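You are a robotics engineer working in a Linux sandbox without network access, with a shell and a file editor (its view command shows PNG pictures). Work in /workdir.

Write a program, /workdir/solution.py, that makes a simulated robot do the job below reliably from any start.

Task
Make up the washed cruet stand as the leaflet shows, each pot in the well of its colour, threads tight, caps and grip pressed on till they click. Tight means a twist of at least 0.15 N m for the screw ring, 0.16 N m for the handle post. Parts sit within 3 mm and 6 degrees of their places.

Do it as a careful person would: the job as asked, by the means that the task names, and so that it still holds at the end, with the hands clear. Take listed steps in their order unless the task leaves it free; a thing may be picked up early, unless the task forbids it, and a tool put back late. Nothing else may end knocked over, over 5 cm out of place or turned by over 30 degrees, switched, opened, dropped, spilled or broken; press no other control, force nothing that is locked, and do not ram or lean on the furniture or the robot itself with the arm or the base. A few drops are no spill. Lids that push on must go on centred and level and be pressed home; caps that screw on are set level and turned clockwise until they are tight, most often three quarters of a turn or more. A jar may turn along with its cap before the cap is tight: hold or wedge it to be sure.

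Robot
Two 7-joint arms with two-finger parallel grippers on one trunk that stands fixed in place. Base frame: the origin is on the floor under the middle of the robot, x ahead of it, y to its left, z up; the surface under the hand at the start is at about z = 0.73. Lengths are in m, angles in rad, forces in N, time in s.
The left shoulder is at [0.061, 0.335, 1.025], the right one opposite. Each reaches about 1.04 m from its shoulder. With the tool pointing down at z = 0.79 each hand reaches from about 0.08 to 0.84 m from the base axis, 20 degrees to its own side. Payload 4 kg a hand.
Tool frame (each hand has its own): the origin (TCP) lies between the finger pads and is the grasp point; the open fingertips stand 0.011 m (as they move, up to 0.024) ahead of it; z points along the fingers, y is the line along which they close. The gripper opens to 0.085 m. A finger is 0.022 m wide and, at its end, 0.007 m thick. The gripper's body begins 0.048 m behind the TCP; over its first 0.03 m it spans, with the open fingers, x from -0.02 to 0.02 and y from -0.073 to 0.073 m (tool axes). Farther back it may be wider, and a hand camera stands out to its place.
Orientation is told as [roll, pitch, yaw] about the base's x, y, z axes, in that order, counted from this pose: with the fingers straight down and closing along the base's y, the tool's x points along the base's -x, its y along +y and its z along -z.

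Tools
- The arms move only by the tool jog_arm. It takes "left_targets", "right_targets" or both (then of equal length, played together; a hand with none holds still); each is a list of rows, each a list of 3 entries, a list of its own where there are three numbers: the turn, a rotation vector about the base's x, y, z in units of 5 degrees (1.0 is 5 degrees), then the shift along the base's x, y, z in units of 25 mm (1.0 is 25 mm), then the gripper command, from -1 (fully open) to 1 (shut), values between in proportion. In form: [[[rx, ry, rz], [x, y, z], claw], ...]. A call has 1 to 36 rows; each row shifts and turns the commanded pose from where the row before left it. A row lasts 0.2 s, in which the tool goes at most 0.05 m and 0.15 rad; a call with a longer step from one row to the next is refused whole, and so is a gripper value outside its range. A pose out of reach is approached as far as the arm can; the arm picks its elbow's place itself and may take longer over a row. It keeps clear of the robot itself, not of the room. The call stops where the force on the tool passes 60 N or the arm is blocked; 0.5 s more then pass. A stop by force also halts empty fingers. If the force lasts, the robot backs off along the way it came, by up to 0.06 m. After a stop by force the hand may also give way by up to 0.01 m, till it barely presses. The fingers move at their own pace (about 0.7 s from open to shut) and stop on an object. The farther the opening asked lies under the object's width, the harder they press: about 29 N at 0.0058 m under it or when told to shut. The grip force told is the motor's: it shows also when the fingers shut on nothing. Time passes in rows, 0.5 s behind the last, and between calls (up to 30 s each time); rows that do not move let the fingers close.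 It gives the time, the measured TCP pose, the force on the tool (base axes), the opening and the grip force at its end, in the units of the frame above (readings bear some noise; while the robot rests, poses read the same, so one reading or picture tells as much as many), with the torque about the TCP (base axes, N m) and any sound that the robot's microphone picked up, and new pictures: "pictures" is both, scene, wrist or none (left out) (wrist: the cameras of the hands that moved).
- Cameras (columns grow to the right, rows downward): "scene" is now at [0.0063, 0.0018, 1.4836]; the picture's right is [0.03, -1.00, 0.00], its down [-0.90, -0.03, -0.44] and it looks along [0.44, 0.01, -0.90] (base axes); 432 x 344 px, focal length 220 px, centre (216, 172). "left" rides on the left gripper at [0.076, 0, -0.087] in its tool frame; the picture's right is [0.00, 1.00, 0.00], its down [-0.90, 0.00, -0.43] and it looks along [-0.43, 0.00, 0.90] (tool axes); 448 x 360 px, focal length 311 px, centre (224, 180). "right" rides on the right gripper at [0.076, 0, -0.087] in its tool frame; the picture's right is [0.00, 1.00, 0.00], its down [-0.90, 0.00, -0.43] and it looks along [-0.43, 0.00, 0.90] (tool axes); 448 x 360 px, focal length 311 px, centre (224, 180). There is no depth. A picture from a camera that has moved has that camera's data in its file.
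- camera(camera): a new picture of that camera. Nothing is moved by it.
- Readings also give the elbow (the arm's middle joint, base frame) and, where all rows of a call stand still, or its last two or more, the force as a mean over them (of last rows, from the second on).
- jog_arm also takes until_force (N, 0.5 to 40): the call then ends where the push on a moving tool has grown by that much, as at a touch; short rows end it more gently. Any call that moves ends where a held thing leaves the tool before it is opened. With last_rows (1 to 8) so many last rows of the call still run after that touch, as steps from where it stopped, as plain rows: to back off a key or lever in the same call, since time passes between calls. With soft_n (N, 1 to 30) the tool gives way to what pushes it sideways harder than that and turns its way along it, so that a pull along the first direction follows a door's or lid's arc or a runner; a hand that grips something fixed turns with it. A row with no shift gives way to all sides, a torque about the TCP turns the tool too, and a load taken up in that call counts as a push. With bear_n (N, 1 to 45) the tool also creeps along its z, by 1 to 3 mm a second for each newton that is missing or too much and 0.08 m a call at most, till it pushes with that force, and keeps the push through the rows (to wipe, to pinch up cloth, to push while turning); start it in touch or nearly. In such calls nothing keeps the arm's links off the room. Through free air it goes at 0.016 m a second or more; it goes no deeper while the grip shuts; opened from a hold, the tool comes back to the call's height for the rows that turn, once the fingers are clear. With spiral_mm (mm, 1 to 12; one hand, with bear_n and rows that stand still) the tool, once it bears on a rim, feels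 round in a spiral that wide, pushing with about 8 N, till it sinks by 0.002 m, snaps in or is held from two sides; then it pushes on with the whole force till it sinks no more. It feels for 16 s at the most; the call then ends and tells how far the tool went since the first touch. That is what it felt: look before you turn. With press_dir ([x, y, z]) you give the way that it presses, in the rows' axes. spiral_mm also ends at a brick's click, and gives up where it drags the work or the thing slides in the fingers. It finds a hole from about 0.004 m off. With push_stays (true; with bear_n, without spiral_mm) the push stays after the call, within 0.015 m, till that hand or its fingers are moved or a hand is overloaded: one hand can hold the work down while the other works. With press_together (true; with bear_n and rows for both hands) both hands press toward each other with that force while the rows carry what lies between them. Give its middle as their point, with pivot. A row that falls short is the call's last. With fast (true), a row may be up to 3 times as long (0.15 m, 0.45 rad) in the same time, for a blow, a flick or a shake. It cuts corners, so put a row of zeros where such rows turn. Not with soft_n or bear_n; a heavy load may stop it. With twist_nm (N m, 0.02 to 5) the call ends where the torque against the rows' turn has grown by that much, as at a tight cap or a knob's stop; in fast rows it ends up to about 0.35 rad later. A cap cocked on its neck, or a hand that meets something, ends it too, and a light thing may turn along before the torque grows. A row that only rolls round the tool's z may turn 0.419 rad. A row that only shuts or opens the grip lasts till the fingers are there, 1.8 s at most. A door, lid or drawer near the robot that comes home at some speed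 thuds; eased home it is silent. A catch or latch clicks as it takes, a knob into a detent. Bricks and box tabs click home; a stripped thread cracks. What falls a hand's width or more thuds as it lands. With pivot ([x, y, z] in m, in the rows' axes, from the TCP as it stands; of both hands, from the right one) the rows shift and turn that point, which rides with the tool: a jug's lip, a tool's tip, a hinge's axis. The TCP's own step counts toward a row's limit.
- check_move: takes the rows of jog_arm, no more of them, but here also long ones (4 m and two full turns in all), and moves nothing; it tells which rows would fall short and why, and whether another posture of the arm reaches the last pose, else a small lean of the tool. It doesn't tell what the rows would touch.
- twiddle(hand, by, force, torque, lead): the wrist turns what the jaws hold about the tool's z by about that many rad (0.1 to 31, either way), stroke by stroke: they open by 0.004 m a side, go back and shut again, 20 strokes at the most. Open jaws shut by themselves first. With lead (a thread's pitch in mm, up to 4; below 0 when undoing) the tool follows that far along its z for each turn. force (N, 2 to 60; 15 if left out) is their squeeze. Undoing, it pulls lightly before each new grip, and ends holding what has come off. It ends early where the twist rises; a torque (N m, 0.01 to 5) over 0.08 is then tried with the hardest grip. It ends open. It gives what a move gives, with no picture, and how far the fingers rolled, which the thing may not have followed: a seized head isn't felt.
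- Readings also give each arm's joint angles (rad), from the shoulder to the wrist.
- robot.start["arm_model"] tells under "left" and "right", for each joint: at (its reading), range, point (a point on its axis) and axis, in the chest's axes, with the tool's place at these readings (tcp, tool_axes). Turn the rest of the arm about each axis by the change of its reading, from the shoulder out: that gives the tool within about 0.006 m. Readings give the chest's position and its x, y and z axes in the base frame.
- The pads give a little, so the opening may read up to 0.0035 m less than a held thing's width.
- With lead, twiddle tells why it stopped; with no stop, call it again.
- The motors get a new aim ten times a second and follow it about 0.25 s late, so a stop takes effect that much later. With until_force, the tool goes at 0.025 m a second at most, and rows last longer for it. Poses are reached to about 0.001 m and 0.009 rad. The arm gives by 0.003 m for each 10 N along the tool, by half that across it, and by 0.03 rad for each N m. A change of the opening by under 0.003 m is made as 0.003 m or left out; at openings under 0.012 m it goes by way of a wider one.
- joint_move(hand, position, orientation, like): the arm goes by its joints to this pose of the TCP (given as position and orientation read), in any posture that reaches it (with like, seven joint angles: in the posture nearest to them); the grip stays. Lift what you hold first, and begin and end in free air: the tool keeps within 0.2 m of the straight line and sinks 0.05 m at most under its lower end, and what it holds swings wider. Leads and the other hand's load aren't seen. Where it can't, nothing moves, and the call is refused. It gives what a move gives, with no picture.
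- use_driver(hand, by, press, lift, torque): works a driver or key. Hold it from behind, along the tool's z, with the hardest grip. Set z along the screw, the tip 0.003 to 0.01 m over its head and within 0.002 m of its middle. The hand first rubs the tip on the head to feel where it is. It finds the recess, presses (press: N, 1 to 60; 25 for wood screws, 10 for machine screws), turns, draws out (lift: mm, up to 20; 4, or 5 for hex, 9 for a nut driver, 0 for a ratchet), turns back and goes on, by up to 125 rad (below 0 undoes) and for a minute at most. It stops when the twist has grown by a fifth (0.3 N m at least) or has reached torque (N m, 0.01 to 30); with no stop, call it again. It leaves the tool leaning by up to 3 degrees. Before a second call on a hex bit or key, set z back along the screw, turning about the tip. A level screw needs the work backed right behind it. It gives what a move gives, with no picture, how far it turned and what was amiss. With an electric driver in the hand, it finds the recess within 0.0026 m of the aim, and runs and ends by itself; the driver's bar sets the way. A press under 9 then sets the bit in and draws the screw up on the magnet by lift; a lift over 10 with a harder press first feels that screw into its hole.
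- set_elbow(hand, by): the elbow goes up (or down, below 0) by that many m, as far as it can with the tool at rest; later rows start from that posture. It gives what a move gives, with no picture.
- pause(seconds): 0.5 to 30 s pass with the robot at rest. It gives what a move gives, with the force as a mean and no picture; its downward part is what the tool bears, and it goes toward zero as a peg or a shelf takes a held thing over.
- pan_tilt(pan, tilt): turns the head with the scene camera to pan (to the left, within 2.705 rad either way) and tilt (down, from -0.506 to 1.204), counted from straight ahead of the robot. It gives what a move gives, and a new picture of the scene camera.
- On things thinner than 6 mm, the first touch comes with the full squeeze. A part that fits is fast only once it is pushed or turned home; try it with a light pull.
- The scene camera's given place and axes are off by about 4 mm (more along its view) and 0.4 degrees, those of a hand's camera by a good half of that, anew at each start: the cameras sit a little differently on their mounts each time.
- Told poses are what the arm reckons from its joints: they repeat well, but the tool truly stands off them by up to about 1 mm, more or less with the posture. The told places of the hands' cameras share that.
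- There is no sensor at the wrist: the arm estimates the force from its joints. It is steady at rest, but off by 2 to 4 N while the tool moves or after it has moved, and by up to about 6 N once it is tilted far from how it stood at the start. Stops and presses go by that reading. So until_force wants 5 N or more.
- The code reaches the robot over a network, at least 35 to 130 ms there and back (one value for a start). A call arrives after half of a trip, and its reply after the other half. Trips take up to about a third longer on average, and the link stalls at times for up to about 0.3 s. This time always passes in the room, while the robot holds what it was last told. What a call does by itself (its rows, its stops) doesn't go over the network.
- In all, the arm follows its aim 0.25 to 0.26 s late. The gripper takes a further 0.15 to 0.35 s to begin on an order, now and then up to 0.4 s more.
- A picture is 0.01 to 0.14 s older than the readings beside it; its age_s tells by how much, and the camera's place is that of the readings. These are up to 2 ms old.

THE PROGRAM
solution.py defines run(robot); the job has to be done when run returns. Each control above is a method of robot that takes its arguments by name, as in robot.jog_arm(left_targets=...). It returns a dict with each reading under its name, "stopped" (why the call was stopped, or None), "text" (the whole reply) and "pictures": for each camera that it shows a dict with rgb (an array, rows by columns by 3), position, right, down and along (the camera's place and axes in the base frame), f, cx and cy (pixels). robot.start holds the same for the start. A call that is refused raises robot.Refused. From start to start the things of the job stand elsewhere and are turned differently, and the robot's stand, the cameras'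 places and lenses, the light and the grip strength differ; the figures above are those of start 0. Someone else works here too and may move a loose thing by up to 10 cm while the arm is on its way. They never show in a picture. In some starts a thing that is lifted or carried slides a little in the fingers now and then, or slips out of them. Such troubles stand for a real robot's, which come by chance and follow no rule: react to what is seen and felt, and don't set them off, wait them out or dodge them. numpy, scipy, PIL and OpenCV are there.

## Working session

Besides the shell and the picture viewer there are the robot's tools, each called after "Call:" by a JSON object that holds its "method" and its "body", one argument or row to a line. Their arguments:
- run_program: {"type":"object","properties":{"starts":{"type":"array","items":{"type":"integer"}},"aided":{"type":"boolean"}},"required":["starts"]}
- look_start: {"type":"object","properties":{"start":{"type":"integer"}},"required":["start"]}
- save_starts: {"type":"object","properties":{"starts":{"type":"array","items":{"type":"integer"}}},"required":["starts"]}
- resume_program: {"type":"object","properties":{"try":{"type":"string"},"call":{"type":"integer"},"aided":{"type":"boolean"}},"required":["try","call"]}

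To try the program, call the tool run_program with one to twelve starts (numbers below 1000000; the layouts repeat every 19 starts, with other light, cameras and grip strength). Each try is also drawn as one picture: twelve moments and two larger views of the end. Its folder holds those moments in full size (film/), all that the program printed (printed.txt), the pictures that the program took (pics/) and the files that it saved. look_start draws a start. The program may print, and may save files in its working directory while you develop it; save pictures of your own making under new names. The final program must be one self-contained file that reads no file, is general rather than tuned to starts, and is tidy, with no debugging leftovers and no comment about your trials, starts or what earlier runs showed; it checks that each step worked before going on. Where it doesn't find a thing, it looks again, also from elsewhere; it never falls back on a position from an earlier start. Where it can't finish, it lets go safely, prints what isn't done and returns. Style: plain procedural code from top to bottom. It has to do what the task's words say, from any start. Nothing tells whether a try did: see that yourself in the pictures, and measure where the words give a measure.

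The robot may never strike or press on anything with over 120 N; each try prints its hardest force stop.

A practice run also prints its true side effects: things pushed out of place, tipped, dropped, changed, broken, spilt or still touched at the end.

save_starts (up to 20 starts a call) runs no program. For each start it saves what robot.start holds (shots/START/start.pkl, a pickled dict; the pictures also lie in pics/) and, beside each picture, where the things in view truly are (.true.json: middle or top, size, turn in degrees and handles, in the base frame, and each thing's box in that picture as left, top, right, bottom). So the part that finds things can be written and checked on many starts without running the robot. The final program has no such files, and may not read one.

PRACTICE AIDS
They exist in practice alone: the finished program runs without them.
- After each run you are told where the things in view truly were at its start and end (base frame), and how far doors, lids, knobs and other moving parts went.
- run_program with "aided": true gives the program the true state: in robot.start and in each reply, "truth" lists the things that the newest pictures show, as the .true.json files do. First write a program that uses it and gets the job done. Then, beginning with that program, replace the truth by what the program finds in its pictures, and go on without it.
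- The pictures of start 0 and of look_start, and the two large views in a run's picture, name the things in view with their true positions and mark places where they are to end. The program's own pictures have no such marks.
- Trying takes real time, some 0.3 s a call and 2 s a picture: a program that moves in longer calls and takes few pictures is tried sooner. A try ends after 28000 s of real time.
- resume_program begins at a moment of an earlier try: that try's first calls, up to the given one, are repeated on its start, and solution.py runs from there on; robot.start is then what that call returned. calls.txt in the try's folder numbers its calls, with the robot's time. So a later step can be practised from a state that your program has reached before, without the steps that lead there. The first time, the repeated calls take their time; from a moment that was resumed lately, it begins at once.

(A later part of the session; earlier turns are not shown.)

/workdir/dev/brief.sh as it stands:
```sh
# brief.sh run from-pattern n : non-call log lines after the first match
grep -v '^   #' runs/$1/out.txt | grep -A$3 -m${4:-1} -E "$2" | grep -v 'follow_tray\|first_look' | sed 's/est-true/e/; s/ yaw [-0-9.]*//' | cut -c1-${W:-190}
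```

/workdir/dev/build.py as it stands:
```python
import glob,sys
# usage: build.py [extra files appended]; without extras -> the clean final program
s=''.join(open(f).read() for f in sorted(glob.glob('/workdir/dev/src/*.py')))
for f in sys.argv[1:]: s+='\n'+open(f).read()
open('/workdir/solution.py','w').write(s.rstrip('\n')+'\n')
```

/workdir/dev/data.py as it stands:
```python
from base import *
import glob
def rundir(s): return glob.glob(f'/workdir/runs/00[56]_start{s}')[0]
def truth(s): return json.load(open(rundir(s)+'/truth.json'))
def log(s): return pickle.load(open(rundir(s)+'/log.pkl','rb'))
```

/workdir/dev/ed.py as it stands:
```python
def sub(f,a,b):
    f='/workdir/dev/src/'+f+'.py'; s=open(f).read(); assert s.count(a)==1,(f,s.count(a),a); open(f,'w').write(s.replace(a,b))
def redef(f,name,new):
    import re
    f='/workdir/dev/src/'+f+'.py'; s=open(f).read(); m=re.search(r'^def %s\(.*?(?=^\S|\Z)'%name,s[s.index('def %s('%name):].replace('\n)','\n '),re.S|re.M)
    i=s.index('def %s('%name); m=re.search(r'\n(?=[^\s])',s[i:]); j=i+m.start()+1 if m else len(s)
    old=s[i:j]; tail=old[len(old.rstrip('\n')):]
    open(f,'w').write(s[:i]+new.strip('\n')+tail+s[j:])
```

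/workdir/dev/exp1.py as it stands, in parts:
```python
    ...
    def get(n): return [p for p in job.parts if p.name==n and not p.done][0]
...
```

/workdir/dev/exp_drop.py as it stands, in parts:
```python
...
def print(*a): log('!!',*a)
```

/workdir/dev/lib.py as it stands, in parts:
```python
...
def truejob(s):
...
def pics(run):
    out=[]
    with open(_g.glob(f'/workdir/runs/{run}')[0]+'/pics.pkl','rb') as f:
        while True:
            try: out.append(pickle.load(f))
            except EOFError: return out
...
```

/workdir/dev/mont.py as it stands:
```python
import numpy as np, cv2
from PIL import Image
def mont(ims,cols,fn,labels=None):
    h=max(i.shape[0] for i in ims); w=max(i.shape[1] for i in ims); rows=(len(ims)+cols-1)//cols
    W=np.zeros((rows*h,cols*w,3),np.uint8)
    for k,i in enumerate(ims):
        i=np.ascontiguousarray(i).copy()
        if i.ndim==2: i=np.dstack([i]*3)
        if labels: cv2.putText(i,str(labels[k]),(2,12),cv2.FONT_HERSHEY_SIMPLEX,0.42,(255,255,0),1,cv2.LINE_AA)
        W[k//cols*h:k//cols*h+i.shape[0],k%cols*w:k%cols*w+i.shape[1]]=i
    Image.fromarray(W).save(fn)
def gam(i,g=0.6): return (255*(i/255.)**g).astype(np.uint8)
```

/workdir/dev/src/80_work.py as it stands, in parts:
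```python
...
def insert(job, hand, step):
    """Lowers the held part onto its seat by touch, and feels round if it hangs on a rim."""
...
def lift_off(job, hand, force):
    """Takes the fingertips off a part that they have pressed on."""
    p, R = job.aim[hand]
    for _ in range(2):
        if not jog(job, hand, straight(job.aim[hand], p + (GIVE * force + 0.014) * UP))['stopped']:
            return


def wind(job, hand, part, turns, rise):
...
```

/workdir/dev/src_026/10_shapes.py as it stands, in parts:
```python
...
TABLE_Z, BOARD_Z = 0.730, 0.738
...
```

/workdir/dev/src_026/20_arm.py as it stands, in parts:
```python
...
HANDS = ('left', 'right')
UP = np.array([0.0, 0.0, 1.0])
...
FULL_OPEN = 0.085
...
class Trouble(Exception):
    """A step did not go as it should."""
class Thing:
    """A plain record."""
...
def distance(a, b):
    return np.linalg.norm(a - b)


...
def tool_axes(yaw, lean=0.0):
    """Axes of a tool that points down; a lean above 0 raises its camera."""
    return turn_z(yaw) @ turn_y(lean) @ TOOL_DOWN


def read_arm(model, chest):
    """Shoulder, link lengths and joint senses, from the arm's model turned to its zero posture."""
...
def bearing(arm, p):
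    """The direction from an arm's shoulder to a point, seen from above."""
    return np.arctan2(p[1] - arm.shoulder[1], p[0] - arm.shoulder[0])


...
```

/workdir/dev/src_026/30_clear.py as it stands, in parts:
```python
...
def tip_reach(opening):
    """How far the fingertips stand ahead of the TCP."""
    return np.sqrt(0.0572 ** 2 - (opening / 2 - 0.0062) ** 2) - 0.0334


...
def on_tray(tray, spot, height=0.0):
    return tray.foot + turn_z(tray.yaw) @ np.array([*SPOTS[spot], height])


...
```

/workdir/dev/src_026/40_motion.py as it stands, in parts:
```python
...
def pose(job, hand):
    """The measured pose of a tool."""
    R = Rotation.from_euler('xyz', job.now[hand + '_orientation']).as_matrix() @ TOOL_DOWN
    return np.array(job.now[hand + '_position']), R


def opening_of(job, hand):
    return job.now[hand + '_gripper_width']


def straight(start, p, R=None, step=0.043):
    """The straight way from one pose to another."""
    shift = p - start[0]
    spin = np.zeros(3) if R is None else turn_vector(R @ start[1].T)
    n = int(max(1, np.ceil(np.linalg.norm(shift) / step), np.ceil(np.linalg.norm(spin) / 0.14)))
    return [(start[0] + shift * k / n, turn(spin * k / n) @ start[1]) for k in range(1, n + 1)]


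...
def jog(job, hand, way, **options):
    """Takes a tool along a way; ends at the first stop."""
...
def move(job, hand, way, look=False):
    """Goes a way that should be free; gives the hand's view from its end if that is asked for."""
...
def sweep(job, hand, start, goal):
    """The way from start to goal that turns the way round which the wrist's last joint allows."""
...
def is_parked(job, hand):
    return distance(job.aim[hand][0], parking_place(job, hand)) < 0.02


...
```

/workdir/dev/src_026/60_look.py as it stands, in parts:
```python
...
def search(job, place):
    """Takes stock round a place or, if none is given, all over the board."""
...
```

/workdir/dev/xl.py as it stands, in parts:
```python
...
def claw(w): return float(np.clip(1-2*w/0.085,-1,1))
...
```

```bash
cd /workdir && cat > dev/rel3.py <<'E'
# turn past the seat from the hand's yaw change between pick-up and seat (needs aided logs)
from lib import *
import sys,glob,re
def hy(e): 
    return np.degrees(e['r'][e['cam']+'_orientation'][2])
for d in sorted(g for a in sys.argv[1:] for g in glob.glob(f'runs/{a}*')):
    P=pics(d[5:]); out=[]
    def held(e): return [p for p in e['state']['parts'] if p['held']]
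    for shape,name in(('post','handle post'),('ring','screw ring')):
        ks=[k for k,e in enumerate(P[:-1]) if held(e) and held(e)[0]['shape']==shape and e['who']=='come_down' and not held(P[k+1]) and P[k+1]['who']=='view_of']
        for k in ks:
            j=k
            while held(P[j]): j-=1
            def near(e,name,xy,tol):
                T=[t for t in e['truth'] or [] if name in t['name'] and distance(np.array(t['centre'][:2]),np.array(xy[:2]))<tol]
                return T[0] if T else None
            at=P[j]['r'][P[j]['cam']+'_position']; seat=P[k]['r'][P[k]['cam']+'_position']
            t0=next((t for i in range(j,0,-1) if (t:=near(P[i],name,at,.02))),None)
            base='tray' if shape=='post' else 'shaker'; tol=.06 if shape=='post' else .01
            b0=next((t for i in range(k,0,-1) if (t:=near(P[i],base,seat,tol))),None)
            end=next(((a,b) for i in range(k+1,len(P)) if (a:=near(P[i],name,seat,.01)) and (b:=near(P[i],base,seat,tol))),None)
            if not(t0 and b0 and end): out.append(shape+' ?'); continue
            r=(t0['yaw']+hy(P[k])-hy(P[j])-b0['yaw'])-(end[0]['yaw']-end[1]['yaw'])
            out.append('%s %d'%(shape,round((r+180)%360-180)))
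    print(d[5:],out)
E
python3 dev/rel3.py 027 024
```

```text
024_start79 ['post ?', 'ring 12', 'ring 12']
024_start83 ['post ?', 'ring 5', 'ring ?']
024_start85 ['post ?', 'ring 12', 'ring 6']
024_start88 ['post ?']
024_start90 ['post ?', 'ring 12', 'ring 12']
024_start91 ['post ?', 'ring 14', 'ring ?']
024_start92 ['post ?', 'ring 12', 'ring 12']
024_start93 ['post ?', 'ring 13', 'ring 10']
027_start124 ['post ?', 'ring ?', 'ring 9']
027_start125 ['post ?', 'ring 11', 'ring ?']
027_start126 ['post ?', 'ring ?', 'ring 12']
027_start127 ['post ?', 'ring 11', 'ring 11']
027_start128 ['post ?', 'ring 13', 'ring 11']
027_start129 ['post ?', 'ring 12', 'ring ?']
027_start130 ['post ?', 'ring 11', 'ring 11']
027_start131 ['post ?', 'ring 23', 'ring 18']
027_start132 ['post ?', 'ring 12', 'ring ?']
```

```bash
cd /workdir && cat > /tmp/p.py <<'E'
import sys; sys.path.insert(0,'/workdir/dev')
from lib import *
import re
print([ [t['yaw'] for t in data.truth(s) if t['name']=='handle post'] for s in range(19)])
F={'026_start114':(-90,0),'026_start115':(-91,0),'026_start116':(-91,0),'026_start117':(-91,-1),'026_start118':(-86,0),'026_start122':(-90,0),'026_start123':(-90,0),'027_start124':(-91,-1),'027_start125':(-97,0),'027_start126':(-86,-1),'027_start127':(-87,0),'027_start128':(-92,-2),'027_start129':(-91,0),'027_start130':(-78,0),'027_start131':(-93,-2)}
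for r,(f,t) in F.items():
    L=open(f'runs/{r}/out.txt').read().split('STEP')[1].split('\n')
    y=lambda l:np.degrees(float(re.search(r'o\[\S+ \S+ (\S+)\]',l)[1]))
    k=min(i for i,l in enumerate(L) if 's insert' in l); j=max(i for i,l in enumerate(L[:k]) if 's pick_up' in l)
    print(r[-3:],'hand %.0f'%(y(L[k])-y(L[j])),'final-hand-tray %.0f'%((f-t-(y(L[k])-y(L[j]))+180)%360-180),'relay' if any('put_down' in l for l in L[:k]) else '',end=' ; ')
for r in('027_start125','027_start132'):
    print('\n',r,[(e['n'],e['who'],round(u['centre'][2],3),u['yaw'],[t['yaw'] for t in e['truth'] if t['name']=='white shaker']) for e in pics(r) for u in e['truth'] or [] if u['name']=='screw ring' and u['centre'][2]>.83][-4:])
E
python3 /tmp/p.py
```

```text
[[-90.0], [-90.0], [-90.0], [-90.0], [-90.0], [-90.0], [-90.0], [-90.0], [-90.0], [-90.0], [-90.0], [-90.0], [-90.0], [-90.0], [-90.0], [-90.0], [-90.0], [-90.0], [-90.0]]
114 hand 0 final-hand-tray -90  ; 115 hand -0 final-hand-tray -91  ; 116 hand -1 final-hand-tray -90  ; 117 hand -0 final-hand-tray -90  ; 118 hand -0 final-hand-tray -86  ; 122 hand 0 final-hand-tray -90  ; 123 hand 0 final-hand-tray -90  ; 124 hand 0 final-hand-tray -90  ; 125 hand 0 final-hand-tray -97  ; 126 hand -0 final-hand-tray -85  ; 127 hand 0 final-hand-tray -87  ; 128 hand 0 final-hand-tray -90  ; 129 hand -1 final-hand-tray -90  ; 130 hand 0 final-hand-tray -78 relay ; 131 hand -0 final-hand-tray -91  ; 
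 027_start125 [(301, 'line_up', 0.934, 116.0, [168.0]), (302, 'come_down', 0.851, 116.0, [168.0])]

 027_start132 [(272, 'line_up', 0.933, 136.0, [109.0]), (273, 'come_down', 0.85, 136.0, [109.0])]
```

```bash
cd /workdir && for s in 126 130; do grep -B3 -m1 'STEP green cruet' runs/027_start$s/out.txt | cut -c1-140; grep -m1 -A0 'follow_tray' runs/027_start$s/out.txt; done; cat > dev/exp_post.py <<'E'
def run(robot):
    start=robot.start; import glob
    job=Thing(robot=robot,now=start,snapped=False,surveys=0,faults=[],arms={},aim={},claw={},held={},mounts={},whim=0.0,parts=[])
    import pickle; s0=pickle.load(open('/workdir/shots/0/start.pkl','rb'))
    for hand in HANDS:
        job.arms[hand]=read_arm(s0['arm_model'][hand],np.array(s0['chest position'])); job.aim[hand],job.claw[hand]=pose(job,hand),FULL_OPEN; job.held[hand],job.mounts[hand]=None,np.zeros(6)
    hand=next(h for h in HANDS if not is_parked(job,h))
    def post():
        r=robot.camera(camera=hand); T={t['name']:t for t in r['truth']}
        print({k:(T[k]['centre'],T[k]['yaw']) for k in T if k in('handle post','cruet tray')}); return T.get('handle post')
    t=post(); c=np.array(t['centre']); foot=np.r_[c[:2],BOARD_Z+.018]
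    p=foot+(.105+tip_reach(.015))*UP; R=tool_axes(bearing(job.arms[hand],p)+np.pi)
    move(job,hand,[.035]+sweep(job,hand,job.aim[hand],(p+.07*UP,R))); move(job,hand,straight(job.aim[hand],p))
    for tq in(.16,.22):
        r=robot.twiddle(hand=hand,by=1.5,force=60,torque=tq); print([l for l in r['text'].split('\n') if not l.startswith(('time','left','right','chest','head'))]); post()
E
python3 dev/build.py dev/exp_post.py; grep -n twiddle runs/01[0-9]*/calls.txt | head -3 | cut -c1-200
```

```text
   #76 284s view_of  r n2 p[0.5452 0.017 0.9474] o[-0.001 0.002 -2.512] F[-0.6 0.8 -1.3] M[-0.13 -0.12 0.01] w85.2 q[0.6 0.8 0.0 1.0 -0.0 1.
 follow_tray: True [0.73] [468.3 -10.5] 269.48 est-true [-0.7 -0.5] 0.48 
 shows_seated: True 0.59 tilt 0.0 
STEP green cruet green
 follow_tray: True [0.8] [468.7 -9.4] 269.94 est-true [-1.3 0.6] -0.06 
   #84 302s view_of  l n2 p[0.6519 0.1262 0.9478] o[-0.001 -0.002 2.801] F[0.0 -0.2 0.7] M[-0.09 -0.17 0.0] w85.1 q[0.3 0.8 -0.0 0.9 0.0 1.4
 follow_tray: True [0.72] [569.3 141.2] 269.80 est-true [0.3 0.2] -0.20 
 shows_seated: True 0.63 tilt 0.0 
STEP green cruet green
 follow_tray: True [0.73] [570.2 140.4] 269.78 est-true [0.2 0.4] -0.22 
runs/010_start8/calls.txt:13:13 89.3 s twiddle
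runs/010_start8/calls.txt:14:14 150.1 s twiddle
runs/010_start8/calls.txt:15:15 206.2 s twiddle
```

Call:
{"method": "resume_program", "body": {
  "try": "027_start126",
  "call": 76,
  "aided": true
}}

```text
start 126: the program crashed; ended at 285 s after 1 calls; force stops 0; side effects: none; picture: runs/028_start126/film.png
truly, at the start (base frame, m): cruet tray middle [0.47, -0.01, 0.755], turned -90.0 degrees; brown cruet middle [0.603, -0.009, 0.783], turned 113.0 degrees; pourer middle [0.338, 0.276, 0.754], turned 134.0 degrees; green cruet middle [0.407, 0.284, 0.783], turned -88.0 degrees; pourer middle [0.544, 0.194, 0.754], turned -16.0 degrees; white shaker middle [0.377, -0.323, 0.771], turned 34.0 degrees; sifter middle [0.323, -0.389, 0.745], turned 149.0 degrees; blue shaker middle [0.608, -0.16, 0.771], turned -37.0 degrees; sifter middle [0.498, -0.214, 0.745], turned -112.0 degrees; red chilli pot middle [0.552, 0.438, 0.76], turned -25.0 degrees; steel liner middle [0.408, 0.463, 0.761], turned 146.0 degrees; red lid middle [0.32, 0.376, 0.752], turned -113.0 degrees; yellow toothpick pot middle [0.584, -0.397, 0.768], turned -73.0 degrees; dust cap middle [0.486, 0.289, 0.757], turned 179.0 degrees; dust cap middle [0.299, -0.038, 0.757], turned 158.0 degrees; screw ring middle [0.458, -0.442, 0.748], turned 159.0 degrees
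truly, at the end (base frame, m): cruet tray middle [0.469, -0.01, 0.755], turned -91.0 degrees; brown cruet middle [0.603, -0.009, 0.783], turned 113.0 degrees; pourer middle [0.338, 0.276, 0.754], turned 134.0 degrees; green cruet middle [0.407, 0.284, 0.783], turned -88.0 degrees; pourer middle [0.544, 0.194, 0.754], turned -16.0 degrees; white shaker middle [0.377, -0.323, 0.771], turned 34.0 degrees; sifter middle [0.323, -0.389, 0.745], turned 149.0 degrees; blue shaker middle [0.608, -0.16, 0.771], turned -37.0 degrees; sifter middle [0.498, -0.214, 0.745], turned -112.0 degrees; red chilli pot middle [0.552, 0.438, 0.76], turned -25.0 degrees; steel liner middle [0.408, 0.463, 0.761], turned 146.0 degrees; red lid middle [0.32, 0.376, 0.752], turned -113.0 degrees; yellow toothpick pot middle [0.584, -0.397, 0.768], turned -73.0 degrees; dust cap middle [0.486, 0.289, 0.757], turned 179.0 degrees; dust cap middle [0.299, -0.038, 0.757], turned 158.0 degrees; screw ring middle [0.458, -0.442, 0.748], turned 159.0 degrees
{'cruet tray': ([0.469, -0.01, 0.755], -91.0)}
Traceback (most recent call last):
  File "solution.py", line 1940, in run
    t=post(); c=np.array(t['centre']); foot=np.r_[c[:2],BOARD_Z+.018]
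                         ~^^^^^^^^^^
TypeError: 'NoneType' object is not subscriptable
```

Call:
{"method": "resume_program", "body": {
  "try": "027_start130",
  "call": 84,
  "aided": true
}}

```text
start 130: the program crashed; ended at 302 s after 1 calls; force stops 0; side effects: none; picture: runs/029_start130/film.png
truly, at the start (base frame, m): cruet tray middle [0.57, 0.14, 0.755], turned -90.0 degrees; brown cruet middle [0.698, 0.188, 0.783], turned 50.0 degrees; green cruet middle [0.533, 0.506, 0.783], turned 174.0 degrees; pourer middle [0.377, 0.335, 0.754], turned 169.0 degrees; white shaker middle [0.689, 0.05, 0.771], turned 165.0 degrees; sifter middle [0.554, -0.263, 0.745], turned 37.0 degrees; blue shaker middle [0.394, -0.192, 0.771], turned 115.0 degrees; sifter middle [0.486, -0.292, 0.745], turned -54.0 degrees; red chilli pot middle [0.57, 0.418, 0.76], turned -150.0 degrees; steel liner middle [0.412, 0.245, 0.764], turned -85.0 degrees; red lid middle [0.488, 0.59, 0.752], turned 3.0 degrees; yellow toothpick pot middle [0.713, -0.021, 0.768], turned 33.0 degrees; dust cap middle [0.381, 0.549, 0.757], turned 51.0 degrees; dust cap middle [0.543, 0.584, 0.757], turned 176.0 degrees; screw ring middle [0.641, -0.258, 0.748], turned 13.0 degrees; screw ring middle [0.547, -0.324, 0.747], turned -180.0 degrees
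truly, at the end (base frame, m): cruet tray middle [0.569, 0.141, 0.755], turned -90.0 degrees; brown cruet middle [0.698, 0.188, 0.783], turned 50.0 degrees; pourer middle [0.626, 0.56, 0.754], turned 155.0 degrees; green cruet middle [0.533, 0.506, 0.783], turned 174.0 degrees; pourer middle [0.377, 0.335, 0.754], turned 169.0 degrees; white shaker middle [0.689, 0.05, 0.771], turned 165.0 degrees; sifter middle [0.554, -0.263, 0.745], turned 37.0 degrees; blue shaker middle [0.394, -0.192, 0.771], turned 115.0 degrees; sifter middle [0.486, -0.292, 0.745], turned -54.0 degrees; red chilli pot middle [0.57, 0.418, 0.76], turned -150.0 degrees; steel liner middle [0.412, 0.245, 0.764], turned -85.0 degrees; yellow toothpick pot middle [0.713, -0.021, 0.768], turned 33.0 degrees; screw ring middle [0.641, -0.258, 0.748], turned 13.0 degrees; screw ring middle [0.547, -0.324, 0.747], turned -180.0 degrees; yellow cap middle [0.437, -0.125, 0.745], turned 154.0 degrees; handle post middle [0.609, 0.141, 0.83], turned -78.0 degrees
{'cruet tray': ([0.569, 0.141, 0.755], -90.0)}
Traceback (most recent call last):
  File "solution.py", line 1940, in run
    t=post(); c=np.array(t['centre']); foot=np.r_[c[:2],BOARD_Z+.018]
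                         ~^^^^^^^^^^
TypeError: 'NoneType' object is not subscriptable
```

```bash
cd /workdir && python3 - <<'E'
s=open('dev/exp_post.py').read()
a=s.index("    def post():"); b=s.index("    p=foot+")
s=s[:a]+'''    def post():
        for pan,tilt in((0,.45),(0,.3),(.7,.6),(-.7,.6),(.9,.9),(-.9,.9),(0,.6)):
            T={t['name']:t for t in robot.pan_tilt(pan=pan,tilt=tilt)['truth']}
            if 'handle post' in T: print('post',T['handle post']['centre'],T['handle post']['yaw'],'tray',T.get('cruet tray',{}).get('yaw')); return
        print('post not listed')
    t=next(t for t in robot.camera(camera=hand)['truth'] if 'tray' in t['name']); foot=on_tray(Thing(foot=np.r_[t['centre'][:2],BOARD_Z],yaw=np.radians(t['yaw'])),'stud',.018); post()
'''+s[b:]
s=s.replace("; post()\n","; job.now=r; job.aim[hand]=pose(job,hand); job.claw[hand]=.035; move(job,hand,straight(job.aim[hand],p+.1*UP)); post(); move(job,hand,straight(job.aim[hand],p))\n").replace("; job.now=r; job.aim[hand]=pose(job,hand); job.claw[hand]=.035; move(job,hand,straight(job.aim[hand],p+.1*UP)); post(); move(job,hand,straight(job.aim[hand],p))\n","; post()\n",1)
s+="    move(job,hand,straight(job.aim[hand],p+.12*UP))\n"
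open('dev/exp_post.py','w').write(s)
E
python3 dev/build.py dev/exp_post.py
```

```text
(no output)
```

Call:
{"method": "resume_program", "body": {
  "try": "027_start130",
  "call": 84,
  "aided": true
}}

```text
start 130: the program ran to its end; ended at 342 s after 15 calls; force stops 0; side effects: none; picture: runs/030_start130/film.png
truly, at the start (base frame, m): cruet tray middle [0.57, 0.14, 0.755], turned -90.0 degrees; brown cruet middle [0.698, 0.188, 0.783], turned 50.0 degrees; green cruet middle [0.533, 0.506, 0.783], turned 174.0 degrees; pourer middle [0.377, 0.335, 0.754], turned 169.0 degrees; white shaker middle [0.689, 0.05, 0.771], turned 165.0 degrees; sifter middle [0.554, -0.263, 0.745], turned 37.0 degrees; blue shaker middle [0.394, -0.192, 0.771], turned 115.0 degrees; sifter middle [0.486, -0.292, 0.745], turned -54.0 degrees; red chilli pot middle [0.57, 0.418, 0.76], turned -150.0 degrees; steel liner middle [0.412, 0.245, 0.764], turned -85.0 degrees; red lid middle [0.488, 0.59, 0.752], turned 3.0 degrees; yellow toothpick pot middle [0.713, -0.021, 0.768], turned 33.0 degrees; dust cap middle [0.381, 0.549, 0.757], turned 51.0 degrees; dust cap middle [0.543, 0.584, 0.757], turned 176.0 degrees; screw ring middle [0.641, -0.258, 0.748], turned 13.0 degrees; screw ring middle [0.547, -0.324, 0.747], turned -180.0 degrees
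truly, at the end (base frame, m): cruet tray middle [0.569, 0.141, 0.755], turned -90.0 degrees; brown cruet middle [0.698, 0.188, 0.783], turned 50.0 degrees; pourer middle [0.626, 0.56, 0.754], turned 155.0 degrees; pourer middle [0.377, 0.335, 0.754], turned 169.0 degrees; white shaker middle [0.689, 0.05, 0.771], turned 165.0 degrees; red chilli pot middle [0.57, 0.418, 0.76], turned -150.0 degrees; steel liner middle [0.412, 0.245, 0.764], turned -85.0 degrees; yellow toothpick pot middle [0.713, -0.021, 0.768], turned 33.0 degrees; screw ring middle [0.641, -0.258, 0.748], turned 13.0 degrees; handle post middle [0.609, 0.141, 0.83], turned -78.0 degrees; wooden grip middle [0.438, -0.042, 0.756], turned -148.0 degrees; beige prep board middle [0.55, 0.14, 0.734], turned -90.0 degrees; cruet leaflet middle [0.859, 0.242, 0.863], turned -90.0 degrees
post [0.609, 0.141, 0.83] -78.0 tray -90.0
['fingers rolled: 0.82', 'strokes: 2', 'stopped: the twist at the wrist rose to the torque asked for']
post [0.609, 0.141, 0.83] -78.0 tray -90.0
['fingers rolled: 1.501', 'strokes: 2']
post [0.609, 0.141, 0.83] -78.0 tray -90.0
```

```bash
cd /workdir; W=170 bash dev/brief.sh 027_start125 'STEP brown grip' 16; echo; W=170 bash dev/brief.sh 027_start132 'STEP red dust cap brown' 26 | grep -v '^ settle'; grep -c 'take_stock: gone \[.[a-z]' runs/027*/out.txt | tr '\n' ' '
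```

```text
STEP brown grip stud
 choose_hold: brown grip [737.6 -198.0 738.6] sh 0.69 sc 3.5 tilt 0.0 right cost 0.5 polar None tool 0 
 settle: brown grip [737.3 -198.3 739.2] sh 0.67 sc 3.7 tilt 0.0 
 settle: brown grip [737.4 -198.3 739.4] sh 0.65 sc 3.6 tilt 0.0 
 fit_in_hand: True [0.49, 0.49, 0.32, 0.21, 0.31] grip grip [-0.8 -0.0 38.7] ax 0.3 tilt 0.3 
!! trouble: the hand has no room at the seat of the grip
 fit_in_hand: True [0.49, 0.47, 0.31, 0.26, 0.23] grip grip [-0.8 -0.2 38.8] ax 0.6 tilt 0.3 
 choose_hold: brown grip [650.0 -234.6 738.0] sh 0.65 sc 0.0 tilt 0.0 right cost 0.1 polar None tool 9 
 settle: brown grip [649.6 -233.8 738.2] sh 0.69 sc 4.1 tilt 0.0 
 settle: brown grip [649.7 -233.8 738.4] sh 0.67 sc 3.7 tilt 0.0 
 fit_in_hand: True [0.53, 0.53, 0.31, 0.41, 0.26] grip grip [-3.1 -0.7 39.9] ax -8.6 tilt 0.2 
 fit_in_hand: True [0.57, 0.56, 0.35, 0.41, 0.28] grip grip [-2.9 -0.7 39.9] ax -8.5 tilt 0.3 
 insert: foot over seat [-0.0 0.4 2.1] 

STEP red dust cap brown
 choose_hold: red dust cap [240.3 418.7 749.3] sh 0.64 sc 2.8 tilt 89.8/90.0 e [-0.3 -0.4 2.4] left cost 2.2 polar 0.0 tool 50 
 take_stock: gone ['cap'] changed [] 0.6s
!! trouble: the dust cap needs another hold
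 choose_hold: red dust cap [239.9 418.3 747.5] sh 0.64 sc 2.8 tilt 90.7/90.0 e [-0.6 -0.9 0.3] left cost 2.5 polar 0.0 tool 51 
 take_stock: gone ['cap'] changed [] 0.4s
!! trouble: the left hand was stopped: stopped (left hand): the held thing left the tool; the commanded pose is now the measured one
 take_stock: gone [] changed ['red dust cap [809.4 171.2 748.5] sh 0.86 sc 2.7 tilt 93.3/0.0 e [330.6 314.8 -107.6] by False'] 1.2s
 take_stock: gone ['dust cap'] changed [] 0.9s
!! trouble: the dust cap has been moved
 take_stock: gone [] changed ['red dust cap [640.1 -649.5 746.8] sh 0.72 sc 3.5 tilt 89.4/90.0 e [0.1 0.4 0.1] by False'] 2.1s
 choose_hold: red dust cap [614.3 -622.0 747.6] sh 0.72 sc 3.7 tilt 89.7/90.0 e [0.1 -0.0 0.7] right cost 11.2 polar 1.5707963705062866 tool 0 
 fit_in_hand: True [0.73, 0.67, 0.7, 0.51, 0.53] dust cap grip [-27.1 -0.4 11.0] ax -90.3 tilt 90.3/90.0 e [-0.8 1.0 -0.1] 
 choose_hold: red dust cap [461.6 -399.3 755.6] sh 0.71 sc 3.5 tilt 90.8/90.0 e [-0.0 0.1 0.4] right cost 2.4 polar 0.0 tool 41 
 fit_in_hand: True [0.76, 0.57, 0.71, 0.34, 0.66] dust cap grip [-18.9 -0.3 32.7] ax -50.1 tilt 0.3/0.0 e [-0.2 0.2 1.2] 
 choose_hold: red dust cap [450.2 189.8 738.0] sh 0.71 sc 0.0 tilt 0.0/0.0 e [0.2 0.8 0.0] right cost 0.3 polar None tool 0 
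runs/027_start124/out.txt:0 runs/027_start125/out.txt:3 runs/027_start126/out.txt:0 runs/027_start127/out.txt:1 runs/027_start128/out.txt:3 runs/027_start129/out.txt:0 runs/027_start130/out.txt:9 runs/027_start131/out.txt:0 runs/027_start132/out.txt:4 
```

```bash
cd /workdir && cat dev/mock.py; cat dev/both.sh dev/many.sh; python3 - <<'E'
import sys; sys.path.insert(0,'dev')
from lib import *
for s in range(19):
    j=truejob(s); print(s,'board',np.round(j.board.foot[:2],2),'tray-b',np.round(j.tray.foot[:2]-j.board.foot[:2],3),round(np.degrees(j.tray.yaw)),'leaf-b',np.round(j.leaflet.foot[:2]-j.board.foot[:2],2),round(np.degrees(j.leaflet.yaw)))
E
```

```text
# kinematic stand-in: real planner and motion code, vision replaced by the detected start poses
from mkviews import *
import lib, sys, io
G=lib.__dict__
class Refused(Exception): pass
class Robot:
    Refused=Refused
    def __init__(s,lay):
        s.start=pickle.load(open(f'/workdir/shots/{lay}/start.pkl','rb')); s.now=dict(s.start); j=Thing(now=s.start)
        s.P={h:pose(j,h) for h in HANDS}; s.arms={h:read_arm(s.start['arm_model'][h],np.array(s.start['chest position'])) for h in HANDS}; s.t=0; s.n=0; s.pics=0; s.w={h:.085 for h in HANDS}; s.job=None; s.warn=[]; s.jm=0
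    def reply(s,h):
        p,R=s.P[h]; r=dict(s.now); r[h+'_position']=p.tolist(); r[h+'_orientation']=Rotation.from_matrix(R@TOOL_DOWN).as_euler('xyz').tolist()
        q=posture(s.arms[h],p,R)
        if q is not None: r[h+'_joint angles']=q.tolist()
        r[h+'_gripper_width']=s.w[h]; r['text']='heard: snap'; r['stopped']=None; r['pictures']={h:None}; s.now=r; s.n+=1; return r
    def jog_arm(s,**k):
        h=[h for h in HANDS if h+'_targets' in k][0]; rows=k[h+'_targets']; assert 1<=len(rows)<=36; job=s.job; s.pics+=k.get('pictures')=='wrist'
        for rv,sh,c in rows:
            rv=np.array(rv)*np.radians(5); sh=np.array(sh)*.025
            if np.linalg.norm(rv)>.15 or np.linalg.norm(sh)>.05 or abs(c)>1: raise Refused('row too long %.3f %.3f'%(np.linalg.norm(rv),np.linalg.norm(sh)))
            p,R=s.P[h]; p,R=s.P[h]=(p+sh,turn(rv)@R); w=(1-c)/2*.085; s.t+=max(.2,np.linalg.norm(sh)/.025*('until_force' in k))
            if abs(w-getattr(s,'c'+h,.085))>.001: s.t+=.8
            setattr(s,'c'+h,w); s.w[h]=w if w>0 else s.grip
            q=posture(s.arms[h],p,R); who=sys._getframe(3).f_code.co_name+'<'+sys._getframe(4).f_code.co_name
            if q is None or (np.abs(q)>s.arms[h].limits)[[1,3,5]].any(): s.warn.append('reach '+who)
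            if job is not None:
                pts=hand_at(p,R,s.w[h]); near=[x for x in located(job) if x is s.cur or (x.step and s.step and x.step.spot==s.step.spot)]
                g=min(room(job,pts,near),ground_gap(job,pts).min()+.002)
                if g<.002: s.warn.append('gap %.3f %s %s'%(g,who,s.cur and s.cur.shape))
                if job.held[h] is not None and job.held[h].foot is None:
                    x=job.held[h]; g=min([part_gap(o,p+part_points(x.shape,x.grip_foot,x.grip_axis)@R.T).min() for o in located(job,near)]+[1])
                    if g<.002: s.warn.append('load %.3f %s %s'%(g,who,x.shape))
        s.t+=.7; r=s.reply(h)
        if 'bear_n' in k: s.P[h]=(s.P[h][0]-GIVE*k['bear_n']*UP,s.P[h][1]) if False else s.P[h]
        return r
    def joint_move(s,hand,position,orientation,like=None):
        if (np.abs(like)>s.arms[hand].limits).any(): s.warn.append('JM LIMIT '+sys._getframe(4).f_code.co_name); raise Refused('no way')
        if like is not None: s.t+=np.abs(np.array(like)-s.now[hand+'_joint angles']).max()/.35+1
        else: s.warn.append('no posture')
        s.jm+=1; s.P[hand]=(np.array(position),Rotation.from_euler('xyz',orientation).as_matrix()@TOOL_DOWN); return s.reply(hand)
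def startparts(lay):
    try: return pickle.load(open(f'/workdir/dev/cache/p{lay}.pkl','rb'))
    except FileNotFoundError: pass
    job,vs=surveyed(lay); job.parts=[Thing(shape=a,colour=b,step=None,foot=None,axis=UP,views=[],score=0.,last_seen=None,top_way=np.zeros(3)) for a,b,_,_ in STEPS]
    take_stock_of_table(job,vs); out=[(p.shape,p.colour,p.foot,p.axis) for p in job.parts]; pickle.dump(out,open(f'/workdir/dev/cache/p{lay}.pkl','wb')); return out
def shuffle(job,seed,ev):
    rng=np.random.default_rng(seed); sh=np.r_[rng.uniform(.39,.61),rng.uniform(-.08,.2),TABLE_Z]-job.board.foot
    for t in job.parts+[job.board,job.leaflet,job.tray]: t.foot=t.foot+sh
    for _ in range(200):
        tr=Thing(foot=job.board.foot+[.02,0,.008]+np.r_[rng.uniform(-.08,.08,2),0]*(rng.random()<.6),yaw=-np.pi/2+rng.choice([0,0,np.pi,rng.uniform(-1.3,1.3)]))
        d=max(min(distance(on_tray(tr,sp)[:2],a.shoulder[:2]) for a in job.arms.values()) for sp in SPOTS)
        if d<.70 and min(slab_gap(tr,TRAY_HALF,1,skin(p)).min() for p in job.parts)>.01: job.tray=tr; break
    ev.append('b%s far %.3f'%(job.board.foot[:2].round(2),d))
    for p in rng.choice(job.parts[1:],3,replace=False):
        for _ in range(100):
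            c=middle_of(p)+np.r_[rng.uniform(-.07,.07,2),0]; c[2]=ground_under(job,c); r=rests(p.shape)
            q=laid(p.shape,c,r[rng.integers(len(r)-FLAT)],rng.uniform(0,7))
            if room(job,skin(q),[p])>.012 and ground_gap(job,skin(q)).min()>-.001: p.foot,p.axis=q.foot,q.axis; break
FLAT=int(__import__('os').environ.get('FLAT',1))
if __name__=='__main__':
  SP={l:startparts(l%19) for l in map(int,sys.argv[1:])}
  pu,pd=pick_up,put_down; ms=make_step; G['GIVE']=0.
  for lay in SP:
    rb=Robot(lay%19); ev=[]; t0=time.time(); rb.cur=rb.step=None
    def fl(job):
        tj=truejob(lay%19); job.tray,job.board,job.leaflet=tj.tray,tj.board,tj.leaflet
        for p,(a,b,f,ax) in zip(job.parts,SP[lay]): p.foot,p.axis=f,ax
        if lay>=19: shuffle(job,lay,ev)
        for h in HANDS: park(job,h)
        survey_views(job,0)
        rb.job=job
    def pu2(job,part,hold):
        rb.grip=hold.width; rb.cur=part
        if hold.polar is not None: ev.append('%s %s %d->%d tool %d cost %.1f'%(hold.hand[0],part.shape,np.degrees(tilt_of(part)),np.degrees(hold.polar),np.degrees(np.arccos(min(1,-hold.R[2,2]))),hold.cost))
        elif hold.cost>2.5: ev.append('%s direct cost %.1f'%(part.shape,hold.cost))
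        pu(job,part,hold)
    def pd2(job,hand,polar,step):
        pd(job,hand,polar,step); q=np.array(rb.now[hand+'_joint angles'])
        if rb.P[hand][1][2,2]>-.85: ev.append('Q%s'%q[3:].round(1))
    def ms2(job,step): rb.step=step; return ms(job,step)
    tp=tighten_post
    def tp2(job,part):
        n=rb.n; tp(job,part)
        if rb.n==n: ev.append('NO FOOT GRIP')
    G.update(touch_top=lambda *a,tt=G['touch_top']:0*tt(*a),first_look=fl,make_view=lambda *a:Thing(),remount=lambda *a:0,check_on=lambda *a:0,take_stock=lambda *a:[],follow_tray=lambda *a:True,fit_in_hand=lambda *a:True,shows_seated=lambda *a:True,pick_up=pu2,put_down=pd2,make_step=ms2,tighten_post=tp2,print=lambda *a:ev.append(' '.join(map(str,a))))
    run(rb)
    from collections import Counter
    ev=[e for e in ev if 'not done' in e or 'trouble' in e]+ev[-1:]+ev[:-1]
    sys.stdout.write('%d: %d calls %d pics %d jm %ds cpu %ds | %s  %s\n'%(lay,rb.n,rb.pics,rb.jm,rb.t,time.time()-t0,'; '.join(list(dict.fromkeys(ev))[:12]).replace('the cruet stand is made up','OK'),dict(Counter(rb.warn).most_common(6))))
export OMP_NUM_THREADS=1 OPENBLAS_NUM_THREADS=1; (python3 $1 0 1 2 3 4 5 6 7 8 9 > /tmp/a.txt 2>&1 &  python3 $1 10 11 12 13 14 15 16 17 18 > /tmp/b.txt 2>&1; wait); cat /tmp/a.txt /tmp/b.txt
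export OMP_NUM_THREADS=1 OPENBLAS_NUM_THREADS=1; m=$(( ($2+$3)/2 )); (python3 $1 $(seq $2 $m) > /tmp/a.txt 2>&1 &  python3 $1 $(seq $((m+1)) $3) > /tmp/b.txt 2>&1; wait); cat /tmp/a.txt /tmp/b.txt
0 board [ 0.45 -0.01] tray-b [0.02 0.  ] -90 leaf-b [0.24 0.08] -8
1 board [ 0.55 -0.01] tray-b [ 0.074 -0.015] -75 leaf-b [0.23 0.12] -7
2 board [ 0.45 -0.06] tray-b [ 0.029 -0.009] -95 leaf-b [0.23 0.02] -6
3 board [ 0.45 -0.06] tray-b [0.02 0.  ] -90 leaf-b [ 0.24 -0.05] -9
4 board [0.4  0.14] tray-b [0.037 0.024] 94 leaf-b [0.24 0.01] 3
5 board [0.55 0.04] tray-b [0.007 0.038] -25 leaf-b [0.23 0.03] 1
6 board [0.45 0.04] tray-b [0.02 0.  ] -90 leaf-b [0.23 0.04] 4
7 board [0.4  0.09] tray-b [0.02 0.  ] -90 leaf-b [ 0.22 -0.1 ] 5
8 board [ 0.4  -0.01] tray-b [0.02 0.  ] -90 leaf-b [ 0.22 -0.01] 3
9 board [0.4  0.04] tray-b [-0.105  0.056] -89 leaf-b [ 0.24 -0.06] -6
10 board [ 0.5  -0.01] tray-b [0.02 0.  ] -90 leaf-b [ 0.21 -0.13] 6
11 board [ 0.6  -0.01] tray-b [0.02 0.  ] -90 leaf-b [ 0.23 -0.1 ] 5
12 board [ 0.45 -0.01] tray-b [0.02 0.  ] -90 leaf-b [ 0.25 -0.02] 6
13 board [ 0.4  -0.06] tray-b [0.043 0.022] 93 leaf-b [0.24 0.06] -8
14 board [ 0.55 -0.06] tray-b [ 0.006 -0.078] -77 leaf-b [ 0.24 -0.07] 7
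15 board [0.4  0.19] tray-b [0.02 0.  ] -90 leaf-b [ 0.22 -0.03] 3
16 board [0.55 0.14] tray-b [0.02 0.  ] -90 leaf-b [0.21 0.1 ] 0
17 board [0.45 0.04] tray-b [0.02 0.  ] -90 leaf-b [0.24 0.04] 10
18 board [ 0.4  -0.06] tray-b [0.02 0.  ] -90 leaf-b [0.24 0.01] 6
```

```bash
cd /workdir && cat > /tmp/e4.py <<'E'
import sys,glob; sys.path.insert(0,'/workdir/dev')
from ed import *
sub('80_work',"""    for _ in range(2):
        jog(job, hand, [0.0])
        jog(job, hand, stroke""","""    for _ in range(2):
        jog(job, hand, [0.0])
        if abs(opening_of(job, hand) - width) > 0.005:
            raise Trouble('the fingers missed the foot of the post')
        jog(job, hand, stroke""")
E
python3 /tmp/e4.py; grep -h 's tighten_post  . n1 ' runs/02[467]*/out.txt | grep -o ' w[0-9.]* ' | sort | uniq -c | tr '\n' ' '; sed -i 's/        n=rb.n; tp(job,part)/        n=rb.n; rb.grip=.029; tp(job,part)/' dev/mock.py; timeout 570 bash dev/many.sh dev/mock.py 200 259 > /tmp/m.txt 2>&1; grep -c '| OK' /tmp/m.txt; grep -v '| OK.*{}$' /tmp/m.txt | sed 's/; [lr] [a-z ]* [0-9]*->[0-9]* tool [0-9]* cost [0-9.]*//g; s/; Q\[[^]]*\]//g; s/; [a-z ]* direct cost [0-9.]*//g; s/ calls.*cpu [0-9]*s//' | cut -c1-260
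```

```text
      3  w28.8        1  w28.9        1  w29.1        3  w29.2        5  w29.3        5  w29.5        9  w29.6        2  w29.7        3  w29.9       15  w30.0        7  w30.1       10  w42.8        1  w42.9        1  w43.1        5  w43.2        3  w43.3        4  w43.5        2  w43.7  0
```

```bash
cd /workdir && pkill -f dev/mock.py; cat /tmp/a.txt /tmp/b.txt | wc -l; (PYTHONUNBUFFERED=1 bash dev/many.sh dev/mock.py 200 259 > /tmp/m.txt 2>&1; grep -c '| OK' /tmp/m.txt; grep -v '| OK.*{}$' /tmp/m.txt | sed 's/; [lr] [a-z ]* [0-9]*->[0-9]* tool [0-9]* cost [0-9.]*//g; s/; Q\[[^]]*\]//g; s/; [a-z ]* direct cost [0-9.]*//g; s/ calls.*cpu [0-9]*s//' | cut -c1-260)
```

```text
30
Still running in the background as job /tmp/bash_jobs.1000/ee89de231612 (pid 8633).
```

```bash
cat /tmp/bash_jobs.1000/ee89de231612/stdout | head -60
```

```text
30
60
211: 357 | OK; b[0.49 0.03] far 0.586  {'load 0.001 move<travel cruet': 1}
230: 383 | OK; b[0.39 0.06] far 0.481  {'load 0.001 move<travel cruet': 1}
249: 471 | OK; b[0.6 0.2] far 0.640  {'load 0.001 move<travel cruet': 1}
```

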